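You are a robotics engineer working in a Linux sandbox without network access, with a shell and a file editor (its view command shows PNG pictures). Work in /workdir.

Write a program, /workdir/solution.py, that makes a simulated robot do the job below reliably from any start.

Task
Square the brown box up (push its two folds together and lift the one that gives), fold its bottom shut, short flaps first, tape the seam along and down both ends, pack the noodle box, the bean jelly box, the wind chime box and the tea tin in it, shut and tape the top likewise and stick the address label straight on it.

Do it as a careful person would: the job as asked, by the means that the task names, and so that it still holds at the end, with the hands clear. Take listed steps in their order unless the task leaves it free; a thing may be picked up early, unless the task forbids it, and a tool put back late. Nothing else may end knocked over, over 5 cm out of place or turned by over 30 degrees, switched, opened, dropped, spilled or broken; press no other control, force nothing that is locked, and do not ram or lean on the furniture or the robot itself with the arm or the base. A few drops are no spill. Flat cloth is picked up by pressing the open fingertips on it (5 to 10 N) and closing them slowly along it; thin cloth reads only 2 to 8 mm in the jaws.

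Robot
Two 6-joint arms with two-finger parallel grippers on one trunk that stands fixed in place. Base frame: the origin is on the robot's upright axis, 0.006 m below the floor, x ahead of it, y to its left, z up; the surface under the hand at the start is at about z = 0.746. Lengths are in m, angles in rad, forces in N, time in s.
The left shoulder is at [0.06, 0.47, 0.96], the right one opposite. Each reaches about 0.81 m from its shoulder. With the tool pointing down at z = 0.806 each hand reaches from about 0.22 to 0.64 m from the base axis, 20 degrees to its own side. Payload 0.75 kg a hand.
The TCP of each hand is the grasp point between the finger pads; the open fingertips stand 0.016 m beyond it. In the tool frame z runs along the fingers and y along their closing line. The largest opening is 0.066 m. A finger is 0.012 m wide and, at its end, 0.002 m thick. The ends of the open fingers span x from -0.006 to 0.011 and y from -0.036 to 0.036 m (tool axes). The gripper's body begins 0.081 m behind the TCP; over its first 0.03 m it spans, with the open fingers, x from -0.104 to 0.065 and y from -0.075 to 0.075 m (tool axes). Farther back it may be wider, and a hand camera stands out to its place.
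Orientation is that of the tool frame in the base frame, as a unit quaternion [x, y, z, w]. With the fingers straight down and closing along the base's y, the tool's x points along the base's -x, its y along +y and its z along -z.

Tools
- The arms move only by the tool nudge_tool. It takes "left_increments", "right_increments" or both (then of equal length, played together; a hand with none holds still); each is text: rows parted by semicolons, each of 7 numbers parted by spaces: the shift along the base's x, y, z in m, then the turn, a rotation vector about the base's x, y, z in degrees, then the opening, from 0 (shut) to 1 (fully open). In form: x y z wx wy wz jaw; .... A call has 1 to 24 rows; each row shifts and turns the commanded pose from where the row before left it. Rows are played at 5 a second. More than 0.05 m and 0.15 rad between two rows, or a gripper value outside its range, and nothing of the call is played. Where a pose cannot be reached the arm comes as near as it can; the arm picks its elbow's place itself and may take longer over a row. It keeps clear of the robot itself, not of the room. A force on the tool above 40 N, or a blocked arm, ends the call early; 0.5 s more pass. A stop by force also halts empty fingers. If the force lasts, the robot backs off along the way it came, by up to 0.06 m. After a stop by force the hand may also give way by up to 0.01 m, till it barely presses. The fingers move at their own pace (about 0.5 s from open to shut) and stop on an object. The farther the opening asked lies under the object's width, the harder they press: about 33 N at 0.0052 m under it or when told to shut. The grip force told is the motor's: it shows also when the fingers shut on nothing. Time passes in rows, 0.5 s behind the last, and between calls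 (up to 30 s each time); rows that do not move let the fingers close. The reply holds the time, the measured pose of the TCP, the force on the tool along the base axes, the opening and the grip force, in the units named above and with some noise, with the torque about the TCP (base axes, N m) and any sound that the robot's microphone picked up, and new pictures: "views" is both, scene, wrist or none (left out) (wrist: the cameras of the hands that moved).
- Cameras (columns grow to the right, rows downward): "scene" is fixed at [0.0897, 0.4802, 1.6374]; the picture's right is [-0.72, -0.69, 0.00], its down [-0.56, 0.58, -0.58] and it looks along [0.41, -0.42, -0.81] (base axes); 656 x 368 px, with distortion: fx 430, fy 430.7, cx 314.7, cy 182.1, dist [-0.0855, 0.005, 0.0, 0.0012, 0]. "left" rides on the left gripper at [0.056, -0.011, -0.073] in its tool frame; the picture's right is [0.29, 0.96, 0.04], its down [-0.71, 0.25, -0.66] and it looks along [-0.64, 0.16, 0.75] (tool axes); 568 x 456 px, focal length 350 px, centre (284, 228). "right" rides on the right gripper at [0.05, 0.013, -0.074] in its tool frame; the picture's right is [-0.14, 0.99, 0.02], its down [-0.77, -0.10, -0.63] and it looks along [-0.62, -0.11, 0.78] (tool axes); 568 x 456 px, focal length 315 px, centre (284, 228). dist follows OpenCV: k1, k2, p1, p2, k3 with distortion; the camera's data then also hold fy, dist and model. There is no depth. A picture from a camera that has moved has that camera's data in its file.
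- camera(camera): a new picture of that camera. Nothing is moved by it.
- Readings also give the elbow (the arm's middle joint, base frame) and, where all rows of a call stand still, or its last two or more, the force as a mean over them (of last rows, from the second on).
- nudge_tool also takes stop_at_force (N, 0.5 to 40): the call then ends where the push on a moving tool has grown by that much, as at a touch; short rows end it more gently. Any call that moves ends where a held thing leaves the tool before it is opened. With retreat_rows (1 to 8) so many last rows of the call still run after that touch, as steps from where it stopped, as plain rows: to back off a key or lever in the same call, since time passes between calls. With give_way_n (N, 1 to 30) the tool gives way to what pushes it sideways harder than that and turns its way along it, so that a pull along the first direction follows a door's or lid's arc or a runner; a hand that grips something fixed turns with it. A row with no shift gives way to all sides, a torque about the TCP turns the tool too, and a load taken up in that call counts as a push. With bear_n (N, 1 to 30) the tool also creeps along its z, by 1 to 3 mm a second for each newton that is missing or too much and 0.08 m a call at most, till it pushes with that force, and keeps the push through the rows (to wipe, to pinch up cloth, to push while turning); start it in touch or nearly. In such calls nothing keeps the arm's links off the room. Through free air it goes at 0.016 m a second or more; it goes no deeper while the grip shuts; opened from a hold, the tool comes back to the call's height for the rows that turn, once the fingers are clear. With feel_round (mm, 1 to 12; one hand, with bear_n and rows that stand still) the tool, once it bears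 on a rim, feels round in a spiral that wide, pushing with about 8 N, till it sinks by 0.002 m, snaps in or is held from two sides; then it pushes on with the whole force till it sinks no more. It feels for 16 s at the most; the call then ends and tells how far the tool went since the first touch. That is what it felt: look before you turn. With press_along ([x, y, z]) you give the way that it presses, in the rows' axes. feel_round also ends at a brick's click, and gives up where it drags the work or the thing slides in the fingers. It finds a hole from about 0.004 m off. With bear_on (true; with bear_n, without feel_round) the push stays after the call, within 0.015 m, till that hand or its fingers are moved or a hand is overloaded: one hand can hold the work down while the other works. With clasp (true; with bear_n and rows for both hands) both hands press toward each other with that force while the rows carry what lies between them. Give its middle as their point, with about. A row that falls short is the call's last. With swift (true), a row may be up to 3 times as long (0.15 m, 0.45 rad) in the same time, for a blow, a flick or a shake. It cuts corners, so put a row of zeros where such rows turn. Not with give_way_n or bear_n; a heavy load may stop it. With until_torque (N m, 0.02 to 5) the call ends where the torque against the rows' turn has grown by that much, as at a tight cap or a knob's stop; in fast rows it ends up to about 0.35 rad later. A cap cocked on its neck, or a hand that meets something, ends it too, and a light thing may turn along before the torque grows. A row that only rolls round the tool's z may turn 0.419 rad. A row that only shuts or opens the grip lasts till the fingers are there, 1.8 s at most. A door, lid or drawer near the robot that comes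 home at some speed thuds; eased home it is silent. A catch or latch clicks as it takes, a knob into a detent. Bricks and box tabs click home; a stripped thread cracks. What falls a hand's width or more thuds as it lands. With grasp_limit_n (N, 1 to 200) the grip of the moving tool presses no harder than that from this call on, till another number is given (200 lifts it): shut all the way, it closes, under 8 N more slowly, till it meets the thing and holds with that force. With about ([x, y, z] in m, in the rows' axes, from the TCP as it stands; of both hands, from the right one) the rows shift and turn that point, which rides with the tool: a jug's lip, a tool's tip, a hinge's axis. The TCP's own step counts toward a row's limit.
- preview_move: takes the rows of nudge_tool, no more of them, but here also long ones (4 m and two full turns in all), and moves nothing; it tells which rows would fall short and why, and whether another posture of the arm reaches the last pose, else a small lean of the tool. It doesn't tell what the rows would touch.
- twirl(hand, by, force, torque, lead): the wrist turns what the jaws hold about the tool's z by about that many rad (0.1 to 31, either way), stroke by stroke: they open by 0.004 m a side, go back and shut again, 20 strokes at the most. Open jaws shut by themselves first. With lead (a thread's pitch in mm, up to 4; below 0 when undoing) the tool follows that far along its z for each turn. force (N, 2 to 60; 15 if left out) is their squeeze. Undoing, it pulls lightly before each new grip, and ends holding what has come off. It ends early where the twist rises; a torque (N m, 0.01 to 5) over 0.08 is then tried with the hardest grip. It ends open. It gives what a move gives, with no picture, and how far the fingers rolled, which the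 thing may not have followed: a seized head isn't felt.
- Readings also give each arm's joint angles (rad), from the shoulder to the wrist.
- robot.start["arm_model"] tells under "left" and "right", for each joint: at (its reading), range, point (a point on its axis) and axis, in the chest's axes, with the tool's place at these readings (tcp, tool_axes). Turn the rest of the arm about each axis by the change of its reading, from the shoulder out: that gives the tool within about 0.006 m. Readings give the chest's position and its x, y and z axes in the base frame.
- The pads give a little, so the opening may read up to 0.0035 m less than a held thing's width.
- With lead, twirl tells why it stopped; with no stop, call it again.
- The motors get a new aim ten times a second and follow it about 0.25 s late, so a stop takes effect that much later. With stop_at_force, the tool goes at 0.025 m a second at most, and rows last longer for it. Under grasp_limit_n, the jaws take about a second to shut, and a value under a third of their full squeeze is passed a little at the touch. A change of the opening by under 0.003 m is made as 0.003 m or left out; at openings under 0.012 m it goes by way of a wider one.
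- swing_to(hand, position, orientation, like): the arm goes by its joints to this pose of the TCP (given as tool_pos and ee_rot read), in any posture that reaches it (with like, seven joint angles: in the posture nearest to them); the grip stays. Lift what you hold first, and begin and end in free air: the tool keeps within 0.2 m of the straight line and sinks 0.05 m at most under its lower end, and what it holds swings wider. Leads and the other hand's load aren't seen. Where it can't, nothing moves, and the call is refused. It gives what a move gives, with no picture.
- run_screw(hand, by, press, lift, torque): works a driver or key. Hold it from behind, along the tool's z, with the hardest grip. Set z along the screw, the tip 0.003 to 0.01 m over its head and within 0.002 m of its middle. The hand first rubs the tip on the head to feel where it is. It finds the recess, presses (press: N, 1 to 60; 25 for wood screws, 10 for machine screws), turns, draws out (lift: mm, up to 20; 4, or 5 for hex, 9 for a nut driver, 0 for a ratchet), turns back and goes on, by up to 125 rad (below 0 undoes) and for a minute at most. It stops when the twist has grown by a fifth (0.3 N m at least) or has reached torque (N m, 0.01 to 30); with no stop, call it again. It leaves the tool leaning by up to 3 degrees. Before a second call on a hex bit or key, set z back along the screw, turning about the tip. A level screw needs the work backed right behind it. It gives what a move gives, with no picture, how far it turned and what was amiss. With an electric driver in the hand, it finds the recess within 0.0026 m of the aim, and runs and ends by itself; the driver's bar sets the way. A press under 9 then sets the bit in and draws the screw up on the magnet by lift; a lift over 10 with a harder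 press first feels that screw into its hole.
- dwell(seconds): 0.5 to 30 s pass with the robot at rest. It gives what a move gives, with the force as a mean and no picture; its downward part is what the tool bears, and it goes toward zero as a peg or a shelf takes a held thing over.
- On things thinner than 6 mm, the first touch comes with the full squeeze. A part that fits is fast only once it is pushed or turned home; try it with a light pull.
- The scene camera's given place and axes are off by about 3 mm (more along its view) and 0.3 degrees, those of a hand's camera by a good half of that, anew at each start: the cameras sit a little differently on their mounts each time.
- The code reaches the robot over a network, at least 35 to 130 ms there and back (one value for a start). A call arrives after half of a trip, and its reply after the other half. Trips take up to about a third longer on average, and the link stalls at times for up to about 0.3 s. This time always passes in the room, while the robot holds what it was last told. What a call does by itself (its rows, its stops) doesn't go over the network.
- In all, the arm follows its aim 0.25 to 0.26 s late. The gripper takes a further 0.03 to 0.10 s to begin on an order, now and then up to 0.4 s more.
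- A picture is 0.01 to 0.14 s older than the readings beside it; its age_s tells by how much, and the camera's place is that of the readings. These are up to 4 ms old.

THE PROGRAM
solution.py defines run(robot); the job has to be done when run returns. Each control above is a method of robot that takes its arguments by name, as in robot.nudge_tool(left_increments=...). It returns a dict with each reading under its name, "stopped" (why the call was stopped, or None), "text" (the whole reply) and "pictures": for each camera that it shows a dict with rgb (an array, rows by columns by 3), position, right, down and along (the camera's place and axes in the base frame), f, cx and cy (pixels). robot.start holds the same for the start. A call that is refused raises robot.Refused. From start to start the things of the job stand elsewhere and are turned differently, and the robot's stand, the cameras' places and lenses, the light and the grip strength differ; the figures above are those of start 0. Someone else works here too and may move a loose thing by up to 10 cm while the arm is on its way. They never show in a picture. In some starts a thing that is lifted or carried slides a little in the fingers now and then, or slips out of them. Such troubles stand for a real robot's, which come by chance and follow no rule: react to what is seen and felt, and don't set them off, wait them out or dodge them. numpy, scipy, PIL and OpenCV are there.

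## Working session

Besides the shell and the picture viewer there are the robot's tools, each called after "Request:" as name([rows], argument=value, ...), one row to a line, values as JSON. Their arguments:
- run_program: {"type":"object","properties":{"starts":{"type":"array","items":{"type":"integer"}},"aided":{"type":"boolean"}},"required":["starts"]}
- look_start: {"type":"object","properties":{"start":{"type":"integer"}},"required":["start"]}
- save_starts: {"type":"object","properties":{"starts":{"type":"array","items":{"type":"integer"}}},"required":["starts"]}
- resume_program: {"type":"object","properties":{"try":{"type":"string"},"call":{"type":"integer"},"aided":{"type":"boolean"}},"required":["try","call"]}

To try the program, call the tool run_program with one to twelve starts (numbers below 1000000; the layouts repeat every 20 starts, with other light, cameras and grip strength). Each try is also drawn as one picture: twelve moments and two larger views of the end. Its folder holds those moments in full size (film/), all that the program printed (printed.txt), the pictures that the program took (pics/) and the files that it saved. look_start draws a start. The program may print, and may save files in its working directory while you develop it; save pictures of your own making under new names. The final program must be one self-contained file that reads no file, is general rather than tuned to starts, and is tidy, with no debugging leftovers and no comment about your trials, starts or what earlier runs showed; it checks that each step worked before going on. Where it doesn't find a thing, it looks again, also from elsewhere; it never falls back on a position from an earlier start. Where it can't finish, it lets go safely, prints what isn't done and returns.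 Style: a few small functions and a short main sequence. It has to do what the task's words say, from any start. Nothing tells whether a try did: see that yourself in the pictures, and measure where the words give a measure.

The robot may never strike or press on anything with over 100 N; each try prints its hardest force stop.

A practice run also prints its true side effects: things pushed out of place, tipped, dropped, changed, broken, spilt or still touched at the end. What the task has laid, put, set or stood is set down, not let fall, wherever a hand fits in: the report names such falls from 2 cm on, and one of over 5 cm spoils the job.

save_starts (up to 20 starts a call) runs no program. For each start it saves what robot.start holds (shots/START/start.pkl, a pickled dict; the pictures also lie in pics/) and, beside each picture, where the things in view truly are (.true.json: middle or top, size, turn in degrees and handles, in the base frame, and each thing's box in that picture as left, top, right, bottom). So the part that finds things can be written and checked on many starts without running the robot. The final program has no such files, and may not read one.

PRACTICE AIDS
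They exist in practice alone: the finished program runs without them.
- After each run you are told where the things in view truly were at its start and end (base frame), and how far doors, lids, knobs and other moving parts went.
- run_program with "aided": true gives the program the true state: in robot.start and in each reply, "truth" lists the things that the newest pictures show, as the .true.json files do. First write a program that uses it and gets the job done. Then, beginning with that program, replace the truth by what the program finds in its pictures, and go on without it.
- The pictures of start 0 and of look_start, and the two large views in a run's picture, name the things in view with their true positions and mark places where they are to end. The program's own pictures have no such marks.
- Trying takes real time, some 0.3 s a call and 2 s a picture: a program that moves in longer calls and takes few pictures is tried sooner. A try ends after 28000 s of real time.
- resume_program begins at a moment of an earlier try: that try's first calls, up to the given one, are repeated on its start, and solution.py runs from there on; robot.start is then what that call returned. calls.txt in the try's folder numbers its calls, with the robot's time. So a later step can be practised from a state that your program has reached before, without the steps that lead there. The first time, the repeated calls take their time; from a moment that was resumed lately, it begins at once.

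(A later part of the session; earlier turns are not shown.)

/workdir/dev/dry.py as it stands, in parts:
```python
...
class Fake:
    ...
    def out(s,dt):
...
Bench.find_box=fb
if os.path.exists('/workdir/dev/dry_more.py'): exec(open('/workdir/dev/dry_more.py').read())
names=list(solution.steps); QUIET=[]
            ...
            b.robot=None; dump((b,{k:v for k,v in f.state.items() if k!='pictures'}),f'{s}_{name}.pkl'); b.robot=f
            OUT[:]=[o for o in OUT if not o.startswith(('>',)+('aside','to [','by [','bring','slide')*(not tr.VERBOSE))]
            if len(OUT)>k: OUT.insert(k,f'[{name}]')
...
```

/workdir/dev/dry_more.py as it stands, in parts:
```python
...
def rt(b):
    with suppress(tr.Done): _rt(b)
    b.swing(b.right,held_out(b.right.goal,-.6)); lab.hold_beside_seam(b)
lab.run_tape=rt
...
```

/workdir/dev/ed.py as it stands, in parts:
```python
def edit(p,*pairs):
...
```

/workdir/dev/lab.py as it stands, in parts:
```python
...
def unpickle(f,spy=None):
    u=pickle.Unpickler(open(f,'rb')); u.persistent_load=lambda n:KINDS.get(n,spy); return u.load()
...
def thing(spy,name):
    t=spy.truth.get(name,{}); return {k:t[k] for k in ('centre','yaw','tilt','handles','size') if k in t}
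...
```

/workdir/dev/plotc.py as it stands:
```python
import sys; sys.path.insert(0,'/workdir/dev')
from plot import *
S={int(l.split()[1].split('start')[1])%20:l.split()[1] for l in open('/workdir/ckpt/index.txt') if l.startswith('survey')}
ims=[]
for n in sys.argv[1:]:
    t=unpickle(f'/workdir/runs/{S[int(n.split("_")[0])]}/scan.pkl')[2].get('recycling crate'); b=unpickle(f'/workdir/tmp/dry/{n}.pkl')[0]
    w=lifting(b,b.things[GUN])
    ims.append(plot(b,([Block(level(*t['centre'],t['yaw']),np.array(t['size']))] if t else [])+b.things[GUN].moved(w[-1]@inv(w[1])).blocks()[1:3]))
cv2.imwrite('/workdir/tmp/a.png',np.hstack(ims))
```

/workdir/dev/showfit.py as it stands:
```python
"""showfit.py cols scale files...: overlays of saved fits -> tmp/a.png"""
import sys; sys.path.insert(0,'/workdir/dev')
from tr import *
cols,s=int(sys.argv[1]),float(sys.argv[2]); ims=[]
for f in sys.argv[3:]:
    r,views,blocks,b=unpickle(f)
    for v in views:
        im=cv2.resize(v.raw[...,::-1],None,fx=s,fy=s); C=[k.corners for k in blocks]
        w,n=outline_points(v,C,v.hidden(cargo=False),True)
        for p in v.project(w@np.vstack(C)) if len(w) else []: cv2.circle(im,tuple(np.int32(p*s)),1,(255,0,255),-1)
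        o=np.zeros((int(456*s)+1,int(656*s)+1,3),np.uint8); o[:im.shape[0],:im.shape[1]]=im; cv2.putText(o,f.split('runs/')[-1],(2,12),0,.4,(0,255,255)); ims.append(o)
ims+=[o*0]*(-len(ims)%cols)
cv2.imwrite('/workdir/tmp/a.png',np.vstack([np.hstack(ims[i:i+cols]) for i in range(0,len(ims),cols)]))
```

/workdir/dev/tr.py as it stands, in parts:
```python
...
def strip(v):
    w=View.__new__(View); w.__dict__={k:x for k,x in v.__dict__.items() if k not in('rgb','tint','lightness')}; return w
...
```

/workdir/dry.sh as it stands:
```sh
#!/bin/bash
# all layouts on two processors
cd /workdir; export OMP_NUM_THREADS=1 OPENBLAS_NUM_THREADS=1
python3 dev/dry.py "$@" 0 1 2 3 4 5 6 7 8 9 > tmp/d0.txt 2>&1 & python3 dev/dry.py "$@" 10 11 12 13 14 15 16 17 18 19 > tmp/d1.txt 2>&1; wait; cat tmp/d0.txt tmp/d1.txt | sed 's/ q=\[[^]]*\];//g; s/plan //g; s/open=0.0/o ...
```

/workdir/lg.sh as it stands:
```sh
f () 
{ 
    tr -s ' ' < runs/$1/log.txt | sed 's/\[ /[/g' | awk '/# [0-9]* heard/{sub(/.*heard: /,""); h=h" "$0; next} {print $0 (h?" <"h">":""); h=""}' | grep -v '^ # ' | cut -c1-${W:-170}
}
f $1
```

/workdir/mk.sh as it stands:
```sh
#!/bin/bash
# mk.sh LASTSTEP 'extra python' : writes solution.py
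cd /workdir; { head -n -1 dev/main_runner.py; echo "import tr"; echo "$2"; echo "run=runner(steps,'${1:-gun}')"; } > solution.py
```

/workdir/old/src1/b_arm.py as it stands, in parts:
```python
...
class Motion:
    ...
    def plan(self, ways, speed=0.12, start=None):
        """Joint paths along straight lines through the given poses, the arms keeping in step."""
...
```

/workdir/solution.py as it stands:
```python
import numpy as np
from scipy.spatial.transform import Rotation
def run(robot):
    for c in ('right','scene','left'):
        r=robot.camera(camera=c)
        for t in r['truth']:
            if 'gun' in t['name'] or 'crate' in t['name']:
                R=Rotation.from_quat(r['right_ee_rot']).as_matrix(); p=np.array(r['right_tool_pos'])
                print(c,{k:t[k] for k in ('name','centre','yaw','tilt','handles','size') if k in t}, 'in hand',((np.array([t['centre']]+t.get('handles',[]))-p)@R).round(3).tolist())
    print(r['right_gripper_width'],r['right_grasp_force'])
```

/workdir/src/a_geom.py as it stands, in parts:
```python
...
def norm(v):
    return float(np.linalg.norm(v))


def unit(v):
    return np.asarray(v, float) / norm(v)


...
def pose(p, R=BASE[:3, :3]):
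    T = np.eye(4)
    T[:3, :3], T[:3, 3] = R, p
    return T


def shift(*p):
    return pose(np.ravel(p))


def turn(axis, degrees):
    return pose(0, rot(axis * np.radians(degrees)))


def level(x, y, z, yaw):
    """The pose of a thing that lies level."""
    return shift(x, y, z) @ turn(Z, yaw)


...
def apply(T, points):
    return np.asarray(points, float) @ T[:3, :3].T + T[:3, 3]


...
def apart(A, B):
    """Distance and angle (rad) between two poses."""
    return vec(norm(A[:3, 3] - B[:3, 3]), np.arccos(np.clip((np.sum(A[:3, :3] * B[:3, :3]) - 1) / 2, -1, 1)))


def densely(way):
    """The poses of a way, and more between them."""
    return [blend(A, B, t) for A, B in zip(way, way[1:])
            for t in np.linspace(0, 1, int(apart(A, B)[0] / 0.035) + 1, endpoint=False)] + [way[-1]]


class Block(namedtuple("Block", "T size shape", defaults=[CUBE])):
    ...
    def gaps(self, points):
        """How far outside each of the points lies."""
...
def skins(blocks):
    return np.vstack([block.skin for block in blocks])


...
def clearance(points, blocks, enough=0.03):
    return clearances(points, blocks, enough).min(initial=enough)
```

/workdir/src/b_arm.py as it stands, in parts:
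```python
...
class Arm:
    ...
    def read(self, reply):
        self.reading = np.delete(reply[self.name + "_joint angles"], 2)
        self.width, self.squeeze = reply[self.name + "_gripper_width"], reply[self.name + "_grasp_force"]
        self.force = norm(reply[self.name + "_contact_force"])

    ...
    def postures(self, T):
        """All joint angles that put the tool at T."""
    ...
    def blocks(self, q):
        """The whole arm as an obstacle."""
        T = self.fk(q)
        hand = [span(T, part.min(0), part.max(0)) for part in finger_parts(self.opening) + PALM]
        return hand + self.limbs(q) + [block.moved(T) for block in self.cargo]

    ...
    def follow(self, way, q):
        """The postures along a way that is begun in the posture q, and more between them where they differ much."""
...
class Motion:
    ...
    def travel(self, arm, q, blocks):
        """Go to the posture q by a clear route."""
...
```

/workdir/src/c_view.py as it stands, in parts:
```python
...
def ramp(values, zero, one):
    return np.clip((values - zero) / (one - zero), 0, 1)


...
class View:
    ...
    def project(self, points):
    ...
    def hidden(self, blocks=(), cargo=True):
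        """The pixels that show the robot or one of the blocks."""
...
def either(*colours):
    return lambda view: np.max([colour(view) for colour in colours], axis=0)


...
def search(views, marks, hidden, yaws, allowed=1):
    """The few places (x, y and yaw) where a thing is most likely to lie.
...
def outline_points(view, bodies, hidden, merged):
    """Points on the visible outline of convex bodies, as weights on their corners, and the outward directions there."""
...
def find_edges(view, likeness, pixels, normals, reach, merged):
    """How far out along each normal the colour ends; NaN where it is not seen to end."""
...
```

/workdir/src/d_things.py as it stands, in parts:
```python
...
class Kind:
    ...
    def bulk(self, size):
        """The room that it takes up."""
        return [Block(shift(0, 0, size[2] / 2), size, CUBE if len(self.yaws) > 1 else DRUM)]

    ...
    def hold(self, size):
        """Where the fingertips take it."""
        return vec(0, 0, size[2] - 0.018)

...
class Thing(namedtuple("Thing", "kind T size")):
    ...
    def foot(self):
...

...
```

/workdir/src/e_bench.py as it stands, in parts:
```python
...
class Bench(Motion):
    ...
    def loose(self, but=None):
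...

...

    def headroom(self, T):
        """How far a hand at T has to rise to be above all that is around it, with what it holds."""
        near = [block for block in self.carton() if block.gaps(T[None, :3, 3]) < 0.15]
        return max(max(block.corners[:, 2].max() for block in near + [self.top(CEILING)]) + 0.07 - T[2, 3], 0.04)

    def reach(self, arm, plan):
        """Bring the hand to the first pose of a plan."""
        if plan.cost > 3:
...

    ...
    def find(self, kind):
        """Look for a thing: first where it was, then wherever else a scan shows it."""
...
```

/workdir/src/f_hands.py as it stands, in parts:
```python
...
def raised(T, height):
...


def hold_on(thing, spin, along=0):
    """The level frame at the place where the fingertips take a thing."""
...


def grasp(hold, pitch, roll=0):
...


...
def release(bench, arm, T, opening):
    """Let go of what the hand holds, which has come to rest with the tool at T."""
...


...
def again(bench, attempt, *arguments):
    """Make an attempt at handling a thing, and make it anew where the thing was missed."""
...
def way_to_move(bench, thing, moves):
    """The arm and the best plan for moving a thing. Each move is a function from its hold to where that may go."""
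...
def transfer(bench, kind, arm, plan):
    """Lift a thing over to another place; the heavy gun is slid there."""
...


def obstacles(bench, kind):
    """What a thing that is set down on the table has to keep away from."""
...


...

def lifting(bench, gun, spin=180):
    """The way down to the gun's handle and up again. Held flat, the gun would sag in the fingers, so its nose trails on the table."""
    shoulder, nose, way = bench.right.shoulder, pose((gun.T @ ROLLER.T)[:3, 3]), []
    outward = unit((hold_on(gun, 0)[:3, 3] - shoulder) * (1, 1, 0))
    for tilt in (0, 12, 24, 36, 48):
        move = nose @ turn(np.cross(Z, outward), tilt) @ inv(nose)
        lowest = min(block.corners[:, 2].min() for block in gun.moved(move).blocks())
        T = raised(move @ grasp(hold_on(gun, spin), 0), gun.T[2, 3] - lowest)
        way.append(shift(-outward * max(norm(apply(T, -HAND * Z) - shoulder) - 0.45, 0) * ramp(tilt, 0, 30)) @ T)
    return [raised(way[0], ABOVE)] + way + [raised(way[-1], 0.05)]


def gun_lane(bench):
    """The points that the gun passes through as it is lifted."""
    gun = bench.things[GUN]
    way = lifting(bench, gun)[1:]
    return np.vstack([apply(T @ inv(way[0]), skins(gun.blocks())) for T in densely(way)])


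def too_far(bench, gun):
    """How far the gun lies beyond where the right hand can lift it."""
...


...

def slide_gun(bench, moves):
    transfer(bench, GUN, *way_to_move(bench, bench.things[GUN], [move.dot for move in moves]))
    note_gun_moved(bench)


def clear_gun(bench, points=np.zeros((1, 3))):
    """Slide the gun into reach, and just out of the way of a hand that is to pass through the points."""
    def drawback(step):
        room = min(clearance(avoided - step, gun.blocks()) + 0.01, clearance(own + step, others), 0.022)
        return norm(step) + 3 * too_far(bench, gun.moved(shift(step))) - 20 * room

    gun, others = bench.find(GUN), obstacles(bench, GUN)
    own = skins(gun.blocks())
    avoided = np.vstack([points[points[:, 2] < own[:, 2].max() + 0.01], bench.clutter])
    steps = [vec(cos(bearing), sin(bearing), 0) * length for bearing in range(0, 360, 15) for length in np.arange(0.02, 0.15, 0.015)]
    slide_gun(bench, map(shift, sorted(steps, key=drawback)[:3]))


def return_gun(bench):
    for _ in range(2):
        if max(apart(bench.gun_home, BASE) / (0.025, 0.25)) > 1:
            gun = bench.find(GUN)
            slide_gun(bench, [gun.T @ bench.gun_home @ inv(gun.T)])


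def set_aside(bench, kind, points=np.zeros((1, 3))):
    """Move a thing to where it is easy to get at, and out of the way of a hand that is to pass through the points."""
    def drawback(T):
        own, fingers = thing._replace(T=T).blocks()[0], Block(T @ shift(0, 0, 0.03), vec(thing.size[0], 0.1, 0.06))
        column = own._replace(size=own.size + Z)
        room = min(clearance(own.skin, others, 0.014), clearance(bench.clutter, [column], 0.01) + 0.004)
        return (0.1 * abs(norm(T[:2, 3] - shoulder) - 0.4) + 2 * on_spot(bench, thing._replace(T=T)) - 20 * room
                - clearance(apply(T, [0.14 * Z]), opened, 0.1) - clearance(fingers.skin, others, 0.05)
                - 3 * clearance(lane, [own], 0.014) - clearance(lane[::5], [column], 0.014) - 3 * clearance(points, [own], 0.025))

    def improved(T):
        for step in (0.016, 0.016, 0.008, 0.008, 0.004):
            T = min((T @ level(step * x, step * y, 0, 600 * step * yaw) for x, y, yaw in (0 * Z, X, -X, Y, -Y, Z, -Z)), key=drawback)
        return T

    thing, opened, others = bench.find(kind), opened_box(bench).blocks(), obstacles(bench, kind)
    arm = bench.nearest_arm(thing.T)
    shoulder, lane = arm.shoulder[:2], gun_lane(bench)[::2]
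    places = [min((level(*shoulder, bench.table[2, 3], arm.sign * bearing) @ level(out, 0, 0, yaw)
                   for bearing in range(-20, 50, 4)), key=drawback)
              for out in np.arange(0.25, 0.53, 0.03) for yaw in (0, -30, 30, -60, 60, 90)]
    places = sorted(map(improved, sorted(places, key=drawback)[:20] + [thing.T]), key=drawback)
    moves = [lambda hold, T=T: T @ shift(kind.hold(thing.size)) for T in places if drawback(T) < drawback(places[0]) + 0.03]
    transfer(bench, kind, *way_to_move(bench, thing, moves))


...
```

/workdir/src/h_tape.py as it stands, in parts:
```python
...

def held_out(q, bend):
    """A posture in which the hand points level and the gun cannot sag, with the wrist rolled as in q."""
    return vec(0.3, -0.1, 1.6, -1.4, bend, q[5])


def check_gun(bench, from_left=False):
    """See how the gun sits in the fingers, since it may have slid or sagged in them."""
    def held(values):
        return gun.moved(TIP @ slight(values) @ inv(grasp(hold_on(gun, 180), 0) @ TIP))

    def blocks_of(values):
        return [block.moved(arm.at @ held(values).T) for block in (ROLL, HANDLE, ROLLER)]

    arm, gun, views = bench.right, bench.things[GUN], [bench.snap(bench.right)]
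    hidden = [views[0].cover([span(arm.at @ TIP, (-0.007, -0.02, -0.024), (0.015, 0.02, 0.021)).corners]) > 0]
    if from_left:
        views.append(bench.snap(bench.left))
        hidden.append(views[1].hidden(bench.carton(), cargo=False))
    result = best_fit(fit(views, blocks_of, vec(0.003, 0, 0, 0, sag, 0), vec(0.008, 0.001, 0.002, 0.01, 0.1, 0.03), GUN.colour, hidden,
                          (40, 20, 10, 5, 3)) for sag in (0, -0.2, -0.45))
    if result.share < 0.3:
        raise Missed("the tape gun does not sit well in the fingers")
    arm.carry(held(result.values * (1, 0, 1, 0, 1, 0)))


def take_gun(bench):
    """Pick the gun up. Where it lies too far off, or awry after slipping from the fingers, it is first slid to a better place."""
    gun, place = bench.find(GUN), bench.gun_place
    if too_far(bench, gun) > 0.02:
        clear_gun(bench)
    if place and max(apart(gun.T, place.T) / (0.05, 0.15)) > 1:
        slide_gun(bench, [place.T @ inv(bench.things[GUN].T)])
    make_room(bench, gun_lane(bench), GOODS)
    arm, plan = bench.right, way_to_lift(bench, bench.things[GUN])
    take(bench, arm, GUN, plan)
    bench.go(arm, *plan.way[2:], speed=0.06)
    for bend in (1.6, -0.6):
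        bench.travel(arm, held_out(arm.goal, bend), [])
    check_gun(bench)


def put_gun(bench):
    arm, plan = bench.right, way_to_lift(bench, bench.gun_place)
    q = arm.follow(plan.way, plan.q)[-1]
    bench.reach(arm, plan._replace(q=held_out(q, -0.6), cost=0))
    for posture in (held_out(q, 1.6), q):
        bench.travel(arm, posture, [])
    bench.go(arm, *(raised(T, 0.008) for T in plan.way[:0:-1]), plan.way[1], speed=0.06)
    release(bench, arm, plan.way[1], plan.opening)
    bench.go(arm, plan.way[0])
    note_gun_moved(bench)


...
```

View /workdir/tmp/a.png

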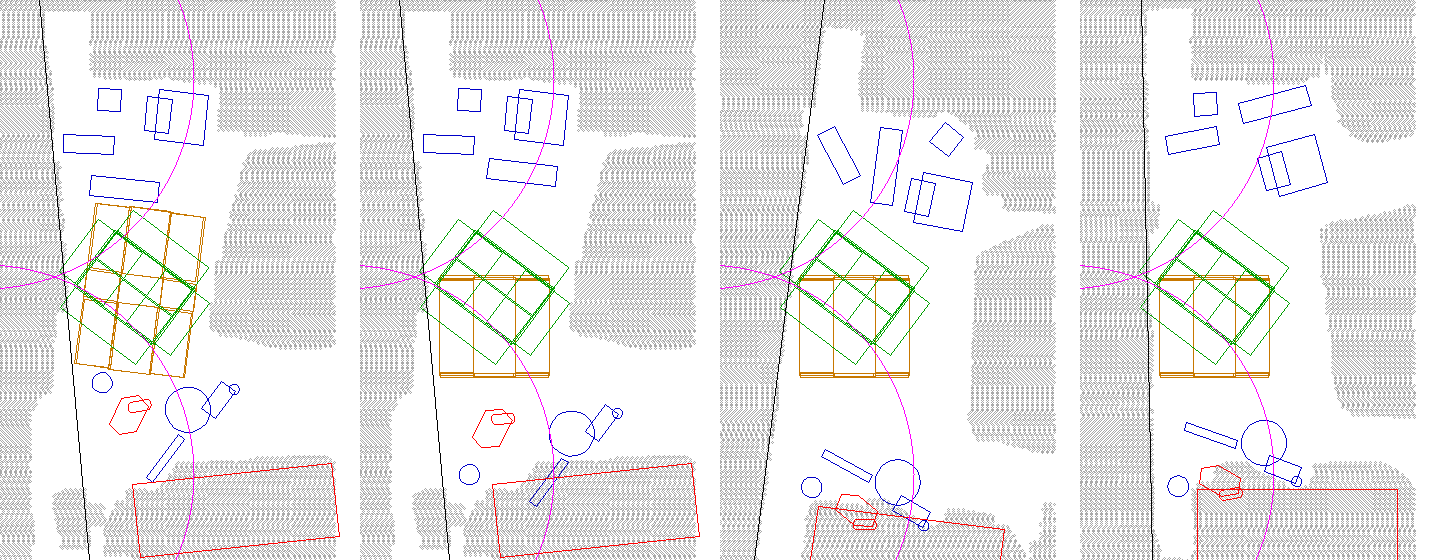

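```bash
cd /workdir && grep -n "MAP_CELL\|^MAP" src/c_view.py | head -3 && python3 - <<'E'
import sys; sys.path.insert(0,'/workdir/dev'); from ed import edit
edit('f',('def lifting(','def gun_lane('),'''def lifting(bench, gun, spin=180):
    """The way down to the gun's handle and up again. Held flat, the gun would sag in the fingers, so its nose trails on the table."""
    def tilted(tilt, aside):
        move = nose @ turn(leftward, tilt) @ inv(nose)
        T = raised(move @ here, gun.T[2, 3] - gun.moved(move).foot())
        drawn = aside * leftward - max(norm(apply(T, -HAND * Z) - shoulder) - 0.45, 0) * np.cross(leftward, Z)
        return shift(drawn * ramp(tilt, 0, 30)) @ T

    def in_the_way(aside):
        return bench.clutter_near(gun.moved(tilted(48, aside) @ inv(here)), 0.03)

    shoulder, nose, here = bench.right.shoulder, pose((gun.T @ ROLLER.T)[:3, 3]), grasp(hold_on(gun, spin), 0)
    leftward = unit(np.cross(Z, here[:3, 3] - shoulder))
    aside = min((0, 0.02, 0.04, 0.06), key=in_the_way)
    way = [tilted(tilt, aside) for tilt in (0, 12, 24, 36, 48)]
    return [raised(way[0], ABOVE)] + way + [raised(way[-1], 0.05)]


''',
('def clear_gun(','def return_gun('),'''def best_places(places, drawback):
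    """The places with the least drawback, each bettered by small shifts and turns; the best one comes first."""
    def bettered(T):
        for step in (0.016, 0.016, 0.008, 0.008, 0.004):
            T = min((T @ level(step * x, step * y, 0, 600 * step * yaw) for x, y, yaw in (0 * Z, X, -X, Y, -Y, Z, -Z)), key=drawback)
        return T

    places = sorted(map(bettered, sorted(places, key=drawback)[:20]), key=drawback)
    return [T for T in places if drawback(T) < drawback(places[0]) + 0.03]


def clear_gun(bench, points=np.zeros((1, 3))):
    """Slide the gun into reach, and just out of the way of a hand that is to pass through the points."""
    def drawback(T):
        moved = gun._replace(T=T)
        room = min(clearance(points, moved.blocks()) + 0.01, clearance(apply(T, own), others), 0.022)
        return apart(T, gun.T) @ (1, 0.1) + 3 * too_far(bench, moved) - 20 * room + 0.002 * bench.clutter_near(moved, 0.01)

    gun, others, own = bench.find(GUN), obstacles(bench, GUN), skins(GUN.bulk(GUN.size))
    steps = np.linspace(-0.12, 0.12, 7)
    places = [gun.T @ level(x, y, 0, yaw) for x, y, yaw in itertools.product(steps, steps, (0, -20, 20))]
    slide_gun(bench, best_places(places, drawback)[:3])


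''',
'''def slide_gun(bench, moves):
    transfer(bench, GUN, *way_to_move(bench, bench.things[GUN], [move.dot for move in moves]))
''','''def slide_gun(bench, places):
    gun = bench.things[GUN]
    transfer(bench, GUN, *way_to_move(bench, gun, [(T @ inv(gun.T)).dot for T in places]))
''',
'''            gun = bench.find(GUN)
            slide_gun(bench, [gun.T @ bench.gun_home @ inv(gun.T)])
''','''            slide_gun(bench, [bench.find(GUN).T @ bench.gun_home])
''',
('    def improved(T):','    thing, opened, others ='),'',
('    places = sorted(map(improved,','    transfer(bench, kind, *way_to_move(bench, thing, moves))'),
'''    moves = [lambda hold, T=T: T @ shift(kind.hold(thing.size)) for T in best_places(places + [thing.T], drawback)]
''')
edit('e','''    def headroom(self, T):''','''    def clutter_near(self, thing, gap):
        """How many of the places that were not seen bare lie so near to a thing."""
        return np.sum(np.min([block.gaps(self.clutter + 0.03 * Z) for block in thing.blocks()], axis=0) < gap)

    def headroom(self, T):''')
edit('h',('def held_out(','def check_gun('),'''def swing_up(q):
    """Postures from q to one in which the hand points level and the gun cannot sag. At first its nose rises straight up."""
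    return [q, vec(q[0] + 0.9, -0.1, 1.6, -1.4, 1.6, q[5]), vec(0.3, -0.1, 1.6, -1.4, -0.6, q[5])]


''',
'''        slide_gun(bench, [place.T @ inv(bench.things[GUN].T)])''','''        slide_gun(bench, [place.T])''',
'''    for bend in (1.6, -0.6):
        bench.travel(arm, held_out(arm.goal, bend), [])
''','''    for posture in swing_up(arm.goal)[1:]:
        bench.travel(arm, posture, [])
''',
('    q = arm.follow(plan.way, plan.q)[-1]','    release(bench, arm, plan.way[1]'),'''    postures = swing_up(arm.follow(plan.way, plan.q)[-1])
    bench.reach(arm, plan._replace(q=postures.pop(), cost=0))
    for posture in postures[::-1]:
        bench.travel(arm, posture, [])
    with suppress(Blocked):
        bench.go(arm, *(raised(T, 0.008) for T in plan.way[:0:-1]), plan.way[1], speed=0.06)
''')
s=open('dev/dry_more.py').read(); open('dev/dry_more.py','w').write(s.replace("held_out(b.right.goal,-.6)","swing_up(b.right.goal)[-1]"))
E
./mk.sh gun; export OMP_NUM_THREADS=1; (python3 dev/dry.py lay:square 11 2 13 0 > tmp/d0.txt 2>&1 & python3 dev/dry.py lay:square 1 9 5 15 > tmp/d1.txt 2>&1; wait); cat tmp/d0.txt tmp/d1.txt | cut -c1-250; python3 dev/plotc.py 11_square 2_square 13_square 1_square 9_square
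```

```text
3:MAP_CELL = 0.004
4:MAP = np.stack(np.meshgrid(np.arange(0.1, 0.9, MAP_CELL), np.arange(-0.75, 0.75, MAP_CELL), [0]), -1)[:, :, 0]
165:            outline = apply(turn(Z, yaw), block.corners)[:, :2] / MAP_CELL
11 t=185 cpu=28 [square] | width +0.0 | gun home [-49.  22.] 25 | width +0.0 | width +0.0
2 t=250 cpu=32 [lay] | width +0.0 | [square] | width +0.0 | width -0.0 | gun home [ 0. -0.] -6 | width +0.0 | gun home [ 7. 16.] -13
13 t=177 cpu=26 [square] | width -0.0 | gun home [-71. -27.] -12 | width +0.0 | width +0.0
0 t=176 cpu=25 [square] | width +0.0 | gun home [ 0. 16.] 0 | width +0.0 | width +0.0
1 t=186 cpu=29 [square] | width -0.0 | gun home [-3. 47.] 20 | width +0.0 | width -0.0
9 t=189 cpu=30 [square] | width -0.0 | gun home [ 9. 16.] 10 | width +0.0 | width +0.0
5 t=218 cpu=39 [lay] | width -0.0 | [square] | width -0.0 | width -0.0 | gun home [24. 40.] 0 | plan left 0.83 open=0 alon=-0.015 firs=8 back=30 (card 26@2 strain 0.09@23/24 d=0.325 q=[ 0.6  0.3  2.2 -1.2 -0.4  0.1]; gap 5@21) | width +0.0
15 t=181 cpu=26 [square] | width +0.0 | gun home [18. 26.] 5 | width +0.0 | width +0.0
```

View /workdir/tmp/a.png

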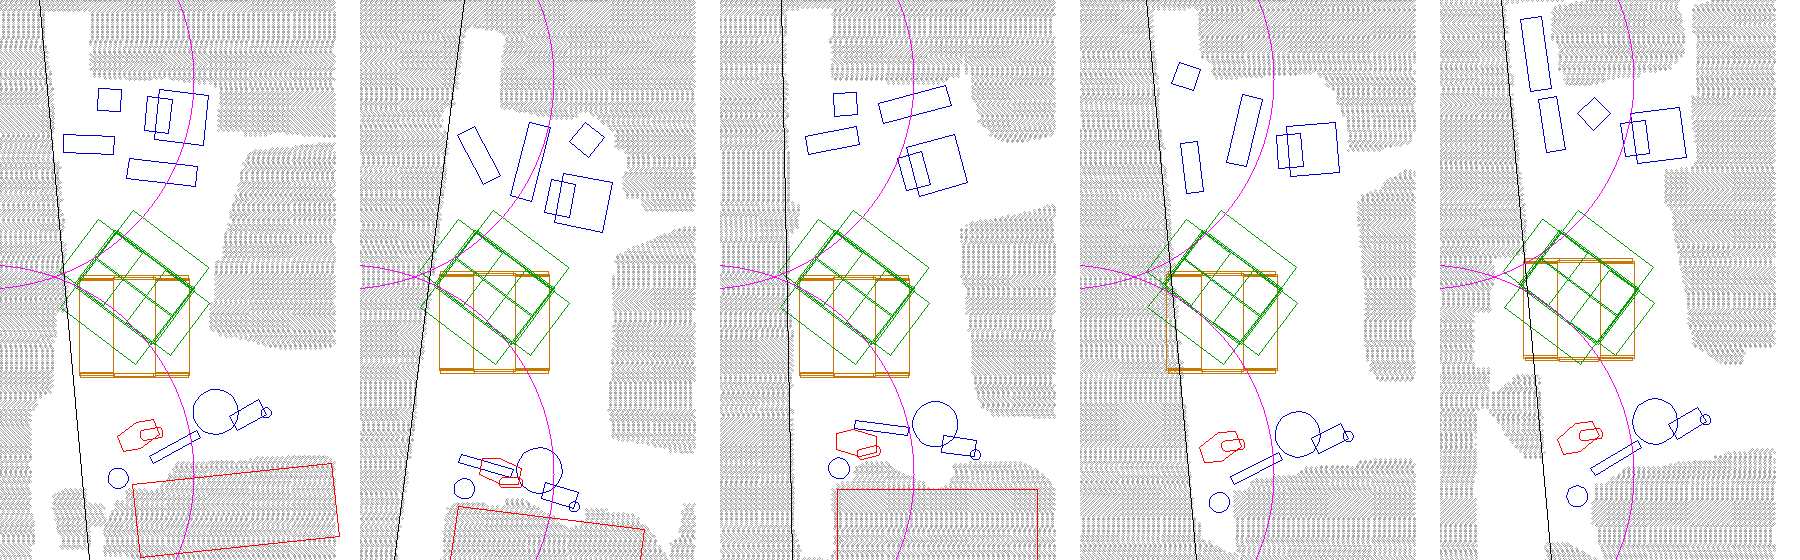

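```bash
cd /workdir && python3 - <<'E'
import sys; sys.path.insert(0,'/workdir/dev'); from ed import edit
edit('f','''    """The points that the gun passes through as it is lifted."""''','''    """The points that the gun passes through as it is lifted, also if it then sags."""''',
'''    return np.vstack([apply(T @ inv(way[0]), skins(gun.blocks())) for T in densely(way)])''',
'''    sagged = way[-1] @ TIP @ turn(Y, -20) @ inv(TIP)
    return np.vstack([apply(T @ inv(way[0]), skins(gun.blocks())) for T in densely(way) + [sagged]])''')
s=open('dev/dry.py').read(); open('dev/dry.py','w').write(s.replace("o.startswith(('>',)","o.startswith(('>','width')"))
E
W=2000 timeout 575 ./dry.sh lay:gun > tmp/dry_all.txt; grep -o "FAIL.*" tmp/dry_all.txt; python3 - <<'E'
import re
for l in open('/workdir/tmp/dry_all.txt'):
    P=l.strip().split('|'); step=''; out=[]
    for p in P:
        if re.search(r'\[[a-z0-9]+\]$',p): step=p[p.rindex('['):]
        elif re.match(r'(left|right) [1-9]',p) or 'tight' in p or (step in('[bottom]','[top]','[gun]') and p.startswith('right')): out.append(step+p[:80])
    print(P[0].split()[0],*out)
E
```

```text
0
1 [chime]left 1.09 o66 spin=0 pitc=10 roll=0 alon=0  (card 7@4 s 0.95@3/5 gap 23@4)
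2
3 [tin]left 1.52 o597 spin=0 pitc=0 roll=0 alon=0  (card 1@4 s 0.60@3/5 gap 30@4)
4
5
6
7 [upright]left 1.17 o4 spin=1 lean=40 alon=0 (card 5@1 s 0.83@10/11 gap 4@9) [noodles]left 1.09 o62 spin=180 pitc=25 roll=12 alon=0  (card 5@4 s 0.35@3/5 )
8
9
10 [bottom]right 0.79 o4 spin=170 ( s 1.00@0/7 gap -3@1)
11 [label]left 1.03 o33 pitc=40 spin=1 ( s 1.11@4/5 gap 11@2)
12
13
14 [noodles]left 1.02 o63 spin=180 pitc=25 roll=0 alon=0  (card 6@4 s 0.76@3/5 gap 6@1) [chime]left 1.55 o66 spin=0 pitc=10 roll=0 alon=0  (card 8@4 s 1.18@3/5 gap 24@4) [tin]right 1.23 o596 spin=0 pitc=25 roll=12 alon=0  (card 6@4 s 0.91@3/5 gap 18@4)
15
16
17
18 [tin]left 1.04 o588 spin=0 pitc=0 roll=0 alon=0  (card 3@4 s 0.51@3/5 gap 30@4) [top]right 0.94 o66 (card -1@13 s 0.52@0/14 gap 4@13)
19 [upright]left 1.00 o4 spin=1 lean=45 alon=0 (card 2@1 s 1.06@10/11 gap 12@0)
```

```bash
cd /workdir && W=200 ./lg.sh 180_start69 | sed -n '/CKPT side/,/CKPT turn2/p'; grep "# 450" runs/180_start69/log.txt | cut -c1-400; grep "^  ! \|out of reach" runs/180_start62/log.txt runs/180_start69/log.txt | cut -c1-330; python3 dev/showfit.py 3 0.7 $(ls runs/180_start69/fit_44*_box.pkl | head -1)
```

```text
CKPT side 180_start69 406 t=804
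 box [51, 52, 58, 48, 65, 63, 58, 67] moved [-4. 3.] -0 c=88 [-34 2 -33 1] err [3. -2. 4.] -0.1 c=92 b[90 90 90 90] t[-36 1 -34 -1]
CKPT upright 180_start69 442 t=884
 ! 450 a move was cut short: out of reach
RETRY 450 OutOfReach('a move was cut short: out of reach') turn_aslant:233>take_by_flaps:211>advance:255>move:342>play:330>call:301
 box [70, 70] moved [-0. -0.] -0 c=87 [-36 1 -34 2] err [2. -1. 4.] -0.1 c=92 b[90 90 90 90] t[-36 1 -34 -1]
 locate noodle [4 -2 0] 0.91 
 locate jelly [4 -3 0] 0.87 
 locate chime [6 0 0] 0.87 
 locate tea [2 1 0] 0.76 
 locate tape [3 1 0] 0.67 
 locate address [5 -4 -1] 0.84 
 box [69, 70] moved [0. -0.] -0 c=87 [-38 1 -34 2] err [2. -1. 4.] 0.1 c=92 b[90 90 90 90] t[-36 1 -34 -1]
CKPT turn2 180_start69 525 t=1018
  # 450 left hand out of reach, approached as far as the arm can: row 2 (row 2: the arm would meet the other arm; short by 0.003 m and 0.0 rad)
runs/180_start62/log.txt:  ! 90 a move was cut short: stopped in row 8 (left hand): the held thing left the tool; the commanded pose is now the measured one
runs/180_start62/log.txt:  # 675 left hand out of reach, approached as far as the arm can: row 4 (row 4: the arm can't take that pose from this posture; short by 0.007 m and 0.052 rad)
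runs/180_start62/log.txt:  ! 675 a move was cut short: out of reach
runs/180_start69/log.txt:  ! 177 a move was cut short: stopped in row 3 (right hand): the held thing left the tool; the commanded pose is now the measured one
runs/180_start69/log.txt:  # 323 right hand out of reach, approached as far as the arm can: row 6 (row 6: the arm can't take that pose from this posture; short by 0.015 m and 0.07 rad)
runs/180_start69/log.txt:  ! 323 a move was cut short: out of reach
runs/180_start69/log.txt:  # 450 left hand out of reach, approached as far as the arm can: row 2 (row 2: the arm would meet the other arm; short by 0.003 m and 0.0 rad)
runs/180_start69/log.txt:  ! 450 a move was cut short: out of reach
runs/180_start69/log.txt:RETRY 450 OutOfReach('a move was cut short: out of reach') turn_aslant:233>take_by_flaps:211>advance:255>move:342>play:330>call:301
```

View /workdir/tmp/a.png

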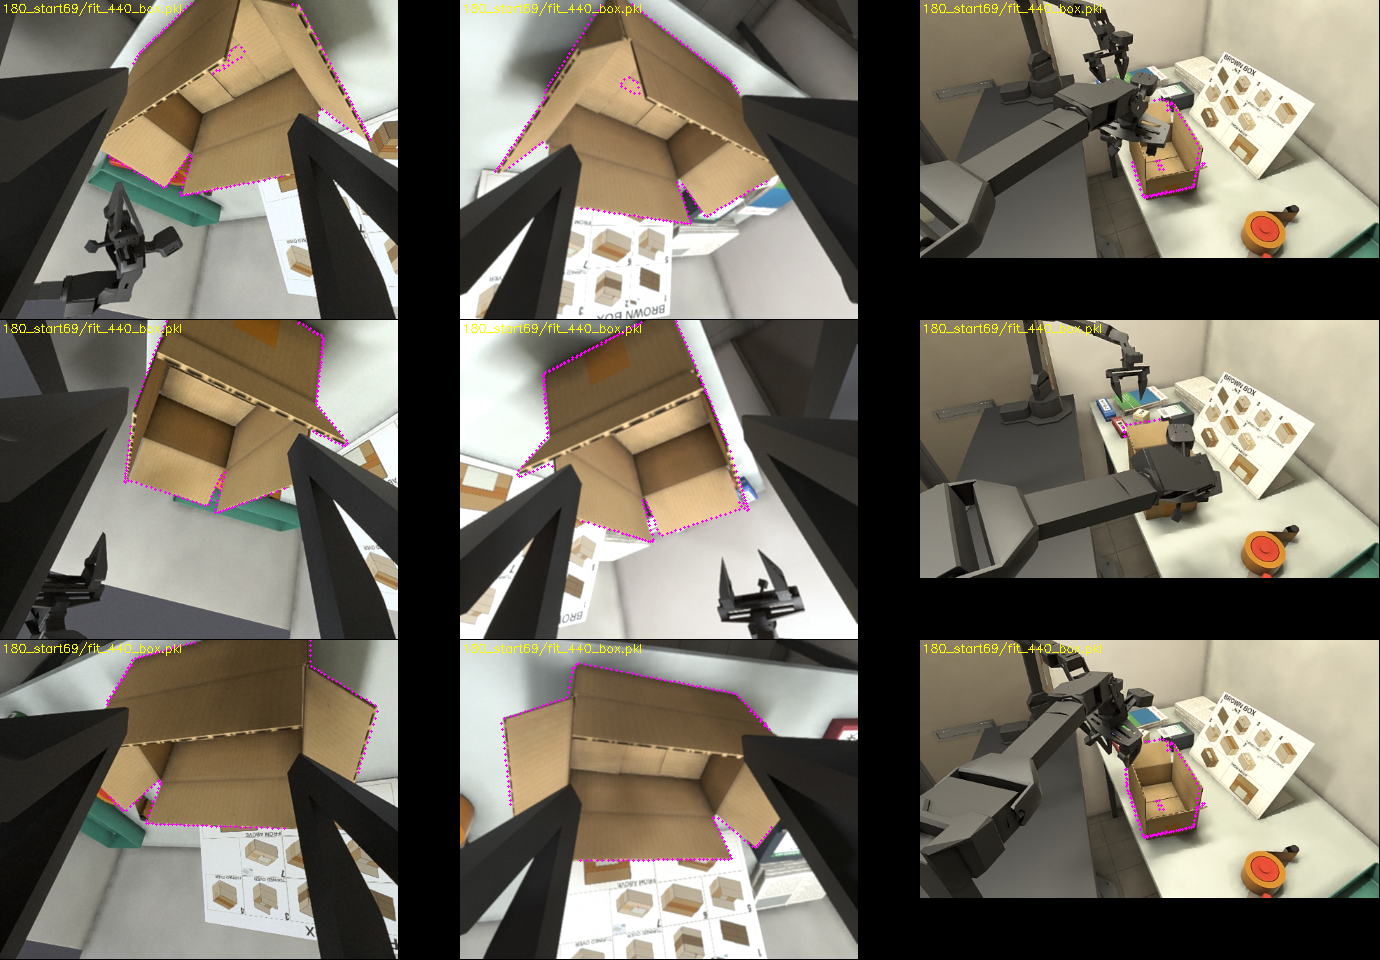

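```bash
cd /workdir && sed -n '1,150p' src/c_view.py | grep -v '^$'; sed -n '178,272p' src/c_view.py | grep -v '^$'; cat dev/showfit.py; for f in runs/1[6-8]*/log.txt; do grep -B1 "CKPT upright" $f | grep -o "box \[[0-9, ]*\]" | tr -d ' ' | cut -c4-; done | tr '\n' ' '
```

```text
# ---------------------------------------------------------------- pictures
MAP_CELL = 0.004
MAP = np.stack(np.meshgrid(np.arange(0.1, 0.9, MAP_CELL), np.arange(-0.75, 0.75, MAP_CELL), [0]), -1)[:, :, 0]
def camera_pose(picture):
    axes = np.column_stack([picture["right"], picture["down"], picture["along"]])
    return pose(picture["position"], Rotation.from_matrix(axes).as_matrix())
def ramp(values, zero, one):
    return np.clip((values - zero) / (one - zero), 0, 1)
def sample(image, pixels):
    """The image's values at a grid of pixels, NaN outside it."""
    grid = np.clip(pixels, -9, 9999).astype(np.float32)
    return cv2.remap(np.float32(image), grid[..., 0], grid[..., 1], cv2.INTER_LINEAR, borderValue=(np.nan,) * 3)
class View:
    """A picture with its camera and with the arms' readings at that moment."""
    def __init__(self, picture, arms, arm=None):
        self.raw = np.asarray(picture["rgb"])
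        self.f = vec(picture["f"], picture.get("fy", picture["f"]))
        self.c = vec(picture["cx"], picture["cy"]) - 0.5
        self.dist = np.array(picture.get("dist", np.zeros(5)), float)
        self.told, self.arm = camera_pose(picture), arm
        self.states = {other: (other.reading, other.width, other.cargo) for other in arms}
        self.white = np.ones(3)
        self.correct(BASE)
    def correct(self, scene_error):
        """Put the camera where it truly is."""
        if self.arm:
            reading = self.states[self.arm][0]
            self.T = self.arm.fk(reading + self.arm.offset) @ inv(self.arm.fk(reading)) @ self.told @ self.arm.mount_error
        else:
            self.T = self.told @ scene_error
    def project(self, points):
        v = (points - self.T[:3, 3]) @ self.T[:3, :3]
        depth = np.maximum(v[..., 2], 1e-3)
        x, y = v[..., 0] / depth, v[..., 1] / depth
        k1, k2, p1, p2, k3 = self.dist
        r2 = np.minimum(x * x + y * y, 2.0)
        gain = 1 + r2 * (k1 + r2 * (k2 + r2 * k3))
        return np.stack([x * gain + 2 * p1 * x * y + p2 * (r2 + 2 * x * x),
                         y * gain + p1 * (r2 + 2 * y * y) + 2 * p2 * x * y], -1) * self.f + self.c
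    def cover(self, bodies):
        """The pixels that convex bodies, each given by its corners, take up."""
        mask = np.zeros(self.raw.shape[:2], np.uint8)
        for corners in bodies:
            if apply(inv(self.T), corners)[:, 2].min() > -0.02:
                hull = cv2.convexHull(np.int32(np.clip(self.project(corners), -3e4, 3e4) * 8))
                cv2.fillConvexPoly(mask, hull, 1, shift=3)
        return mask
    def hidden(self, blocks=(), cargo=True):
        """The pixels that show the robot or one of the blocks."""
        bodies = [block.corners for block in blocks]
        for arm, (reading, width, held) in self.states.items():
            q = reading + arm.offset
            parts = finger_parts(width) + PALM * (arm is not self.arm) + [block.corners for block in held] * cargo
            bodies += [apply(arm.fk(q), part) for part in parts]
            bodies += [limb.corners for limb in arm.limbs(q) if arm is not self.arm]
        return cv2.dilate(self.cover(bodies), np.ones((7, 7) if self.arm else (3, 3))) > 0
    def table_grey(self, height):
        """Colours of the grey pixels in the middle of the table, each scaled to a mean of 1."""
        grid = MAP[70:290:2, 50:140:2] + height * Z
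        colours = sample(np.where(self.hidden()[..., None], np.nan, self.raw), self.project(grid)).reshape(-1, 3)
        high, low = colours.max(1), colours.min(1)
        colours = colours[(high < 248) & (low > 55) & (high < 1.45 * low)]
        return colours / colours.mean(1, keepdims=True)
    @cached_property
    def rgb(self):
        return np.float32(np.minimum(self.raw / self.white, 255 / self.white.max()))
    @cached_property
    def tint(self):
        """Hue (0 red, 60 yellow, 120 green, 240 blue) and strength of each pixel's colour."""
        r, g, b = cv2.split(np.log(cv2.GaussianBlur(self.rgb, (0, 0), 0.7) + 12))
        return cv2.cartToPolar(r - (g + b) / 2, (g - b) * 0.866, angleInDegrees=True)[::-1]
    @cached_property
    def lightness(self):
        """Each pixel's brightness against that of the picture's light parts."""
        grey = self.rgb.max(2)
        return grey / np.percentile(grey, 88)
def tinted(hue, spread, weakest, strongest=9.0):
    """A colour: a function that tells for each pixel of a view how like it is, from 0 to 1."""
    def likeness(view):
        hues, strength = view.tint
        return (ramp(np.abs(wrap(hues - hue)), spread + 8, spread) * ramp(strength, 0.55 * weakest, weakest)
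                * ramp(strength, 1.25 * strongest, strongest))
    return likeness
def dark(view):
    return ramp(view.lightness, 0.72, 0.58) * ramp(view.tint[1], 0.42, 0.3)
def not_dark(view):
    return 1 - dark(view)
def white(view):
    return ramp(view.lightness, 0.72, 0.86) * ramp(view.tint[1], 0.2, 0.12)
def printed(view):
    """Dark strokes on a light ground."""
    ground = cv2.morphologyEx(view.lightness, cv2.MORPH_CLOSE, np.ones((17, 17)))
    ink = ramp(view.lightness / ground, 0.8, 0.55) * ramp(ground, 0.7, 0.85) * ramp(view.tint[1], 0.25, 0.15)
    return ramp(cv2.blur(ink, (7, 7)), 0, 0.4)
def either(*colours):
    return lambda view: np.max([colour(view) for colour in colours], axis=0)
def both(*colours):
    return lambda view: np.min([colour(view) for colour in colours], axis=0)
def filled(colour):
    """The colour's patches together with what is printed on them."""
    def likeness(view):
        patches = cv2.morphologyEx(np.uint8(colour(view) > 0.5), cv2.MORPH_CLOSE, np.ones((3, 3)))
        result = np.zeros(patches.shape, np.float32)
        for contour in cv2.findContours(patches, cv2.RETR_EXTERNAL, cv2.CHAIN_APPROX_SIMPLE)[0]:
            hull, (x, y, w, h) = cv2.convexHull(contour), cv2.boundingRect(contour)
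            if patches[y:y + h, x:x + w].sum() > 0.22 * cv2.contourArea(hull):
                cv2.fillConvexPoly(result, hull, 1)
        return result
    return likeness
def from_above(views, colour, hidden, height):
    """How much of the colour each view shows in each cell of the map, taken at that height; NaN where it is not seen."""
    return np.array([sample(np.where(mask, np.nan, colour(view)), view.project(MAP + height * Z))
                     for view, mask in zip(views, hidden)])
    return places[:5]
def outline_points(view, bodies, hidden, merged):
    """Points on the visible outline of convex bodies, as weights on their corners, and the outward directions there."""
    pixels = view.project(np.vstack(bodies))
    count = len(pixels)
    weights, normals, first = [np.zeros((0, count))], [np.zeros((0, 2))], 0
    for corners in bodies:
        hull = first + cv2.convexHull(np.float32(pixels[first:first + len(corners)]), returnPoints=False)[:, 0]
        first += len(corners)
        for i, j in zip(hull, np.roll(hull, -1)):
            edge = pixels[j] - pixels[i]
            if 1.5 < norm(edge) < 3000:
                t = np.linspace(0, 1, 2 * int(norm(edge) / 7) + 3)[1::2]
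                weights.append(np.zeros((len(t), count)))
                weights[-1][:, i], weights[-1][:, j] = 1 - t, t
                normals.append(np.tile(unit((edge[1], -edge[0])), (len(t), 1)))
    weights, normals = np.vstack(weights), np.vstack(normals)
    if len(weights):
        at = view.project(weights @ np.vstack(bodies))[None]
        keep = (sample(hidden, at)[0] == 0) & (sample(view.cover(bodies * merged), at + 2.5 * normals)[0] < 0.3)
        weights, normals = weights[keep], normals[keep]
    return weights, normals
def find_edges(view, likeness, pixels, normals, reach, merged):
    """How far out along each normal the colour ends; NaN where it is not seen to end."""
    steps = np.arange(-reach - 5.0, reach + 6.0)
    lines = pixels[:, None] + normals[:, None] * steps[:, None]
    beside = normals[:, None, ::-1] * (1.5, -1.5)
    like = sample(likeness, lines)
    rgb = np.mean([sample(view.rgb, lines + k * beside) for k in (-1, 0, 1)], axis=0)
    middle = np.arange(5, len(steps) - 5)
    inside, outside = (np.max([like[:, middle + side * k] for k in ks], axis=0) for side, ks in ((-1, (2, 3)), (1, (3,))))
    slope = np.nan_to_num(np.linalg.norm(np.gradient(rgb, axis=1), axis=2))
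    sharp = np.sqrt(slope[:, middle] / (slope[:, middle] + 12))
    score = np.nan_to_num(inside - merged * outside) * sharp * (1 - 0.15 * np.abs(steps[middle]) / reach)
    score *= (slope[:, middle] >= slope[:, middle - 1]) & (slope[:, middle] >= slope[:, middle + 1])
    rows, best = np.arange(len(pixels)), middle[score.argmax(1)]
    before, peak, after = (slope[rows, best + k] for k in (-1, 0, 1))
    fraction = np.clip((before - after) / (2 * (before + after - 2 * peak) - 1e-6), -0.5, 0.5)
    return np.where(score.max(1) > 0.22, steps[best] + fraction, np.nan)
def rough_fit(views, blocks_of, limits, colour, hidden):
    """The values, within the limits to either side, at which blocks_of(values) covers most of the colour and least else."""
    def misfit(values):
        bodies = [block.corners for block in blocks_of(values)]
        return sum(loss[view.cover(bodies) > 0].sum() for view, loss in zip(views, losses))
    losses = [(0.5 - colour(view)) * ~mask * (1 if view.arm else 3) for view, mask in zip(views, hidden)]
    return differential_evolution(misfit, list(zip(-limits, limits)), maxiter=30, popsize=4, polish=False, seed=0).x
Fit = namedtuple("Fit", "values share")
def best_fit(fits):
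    return max(fits, key=lambda result: result.share)
def fit(views, blocks_of, guess, doubt, colour, hidden, reaches=(16, 10, 5, 3, 2), merged=True):
    """Adjust the values until the outline of blocks_of(values) lies on the colour's edges in the views.
    doubt tells how far off each guess may be. Unless they are merged, each block has an outline of its own.
    The result also tells what share of the outline agrees with the views.
    """
    likeness = [np.where(mask, np.nan, colour(view)) for view, mask in zip(views, hidden)]
    def bodies_at(change):
        return [block.corners for block in blocks_of(guess + change * doubt)]
    def misses(change):
        corners = np.vstack(bodies_at(change))
        return [np.sum((view.project(weights @ corners) - edge) * normals, axis=1) for view, weights, normals, edge in marks]
    def residuals(change):
        miss = np.nan_to_num(np.concatenate(misses(change))) / scale
        return np.r_[np.sign(miss) * np.sqrt(np.log1p(miss ** 2)) * 0.5, change]
    change = np.zeros(len(guess))
    for reach in reaches:
        bodies, marks, scale = bodies_at(change), [], max(reach / 4, 0.7)
        for view, like, mask in zip(views, likeness, hidden):
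            weights, normals = outline_points(view, bodies, mask, merged)
            edge = view.project(weights @ np.vstack(bodies))
            if len(edge):
                edge += normals * find_edges(view, like, edge, normals, reach if view.arm else reach // 3 + 2, merged)[:, None]
            marks.append((view, weights, normals, edge))
        change = least_squares(residuals, change, max_nfev=6, ftol=1e-3).x
    agreed = np.abs(np.concatenate(misses(change))) < 2
    return Fit(guess + change * doubt, agreed.sum() / (len(agreed) + 10))
"""showfit.py cols scale files...: overlays of saved fits -> tmp/a.png"""
import sys; sys.path.insert(0,'/workdir/dev')
from tr import *
cols,s=int(sys.argv[1]),float(sys.argv[2]); ims=[]
for f in sys.argv[3:]:
    r,views,blocks,b=unpickle(f)
    for v in views:
        im=cv2.resize(v.raw[...,::-1],None,fx=s,fy=s); C=[k.corners for k in blocks]
        w,n=outline_points(v,C,v.hidden(cargo=False),True)
        for p in v.project(w@np.vstack(C)) if len(w) else []: cv2.circle(im,tuple(np.int32(p*s)),1,(255,0,255),-1)
        o=np.zeros((int(456*s)+1,int(656*s)+1,3),np.uint8); o[:im.shape[0],:im.shape[1]]=im; cv2.putText(o,f.split('runs/')[-1],(2,12),0,.4,(0,255,255)); ims.append(o)
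ims+=[o*0]*(-len(ims)%cols)
cv2.imwrite('/workdir/tmp/a.png',np.vstack([np.hstack(ims[i:i+cols]) for i in range(0,len(ims),cols)]))
[75,77] [79,79] [77,76] [78,78] [76,78] [73,74] [73,72] [78,76] [81,82] [82,83] [78,79] [78,77] [74,74] [84,84] [78,81] [82,85] [78,78] [83,81] [80,78] [78,76] [76,76] [72,72] [76,78] [70,77] [77,75] [80,79] [74,74] [85] [69,71] [51,52,58,48,65,63,58,67] 
```

```bash
cd /workdir; cat > dev/agree.py <<'E'
"""agree.py file nviews: which outline points agree"""
import sys; sys.path.insert(0,'/workdir/dev')
from tr import *
r,views,blocks,b=unpickle(sys.argv[1]); ims=[]; likes=[]; s=.75
for v in views[:int(sys.argv[2])]:
    C=[k.corners for k in blocks]; H=v.hidden(b.loose()); like=np.where(H,np.nan,either(BROWN,ORANGE)(v))
    w,n=outline_points(v,C,H,True); P=v.project(w@np.vstack(C)); e=find_edges(v,like,P,n,2,True)
    im=cv2.resize(v.raw[...,::-1],None,fx=s,fy=s); L=cv2.resize(np.uint8(np.nan_to_num(like,nan=.3)*255),None,fx=s,fy=s)
    for p,k in zip(P,e): cv2.circle(im,tuple(np.int32(p*s)),1,(0,255,0) if abs(k)<2 else (0,0,255),-1)
    print(len(P),np.mean(np.abs(e)<2).round(2),v.white)
    o=np.zeros((2,int(456*s)+1,int(656*s)+1,3),np.uint8); o[0,:im.shape[0],:im.shape[1]]=im; o[1,:im.shape[0],:im.shape[1]]=L[...,None]; ims.append(np.vstack(o))
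cv2.imwrite('/workdir/tmp/a.png',np.hstack(ims))
E
python3 dev/agree.py runs/180_start69/fit_440_box.pkl 3
```

```text
109 0.68 [0.982 1.019 0.997]
124 0.81 [0.983 1.018 0.997]
76 0.18 [1.044 1.04  0.916]
```

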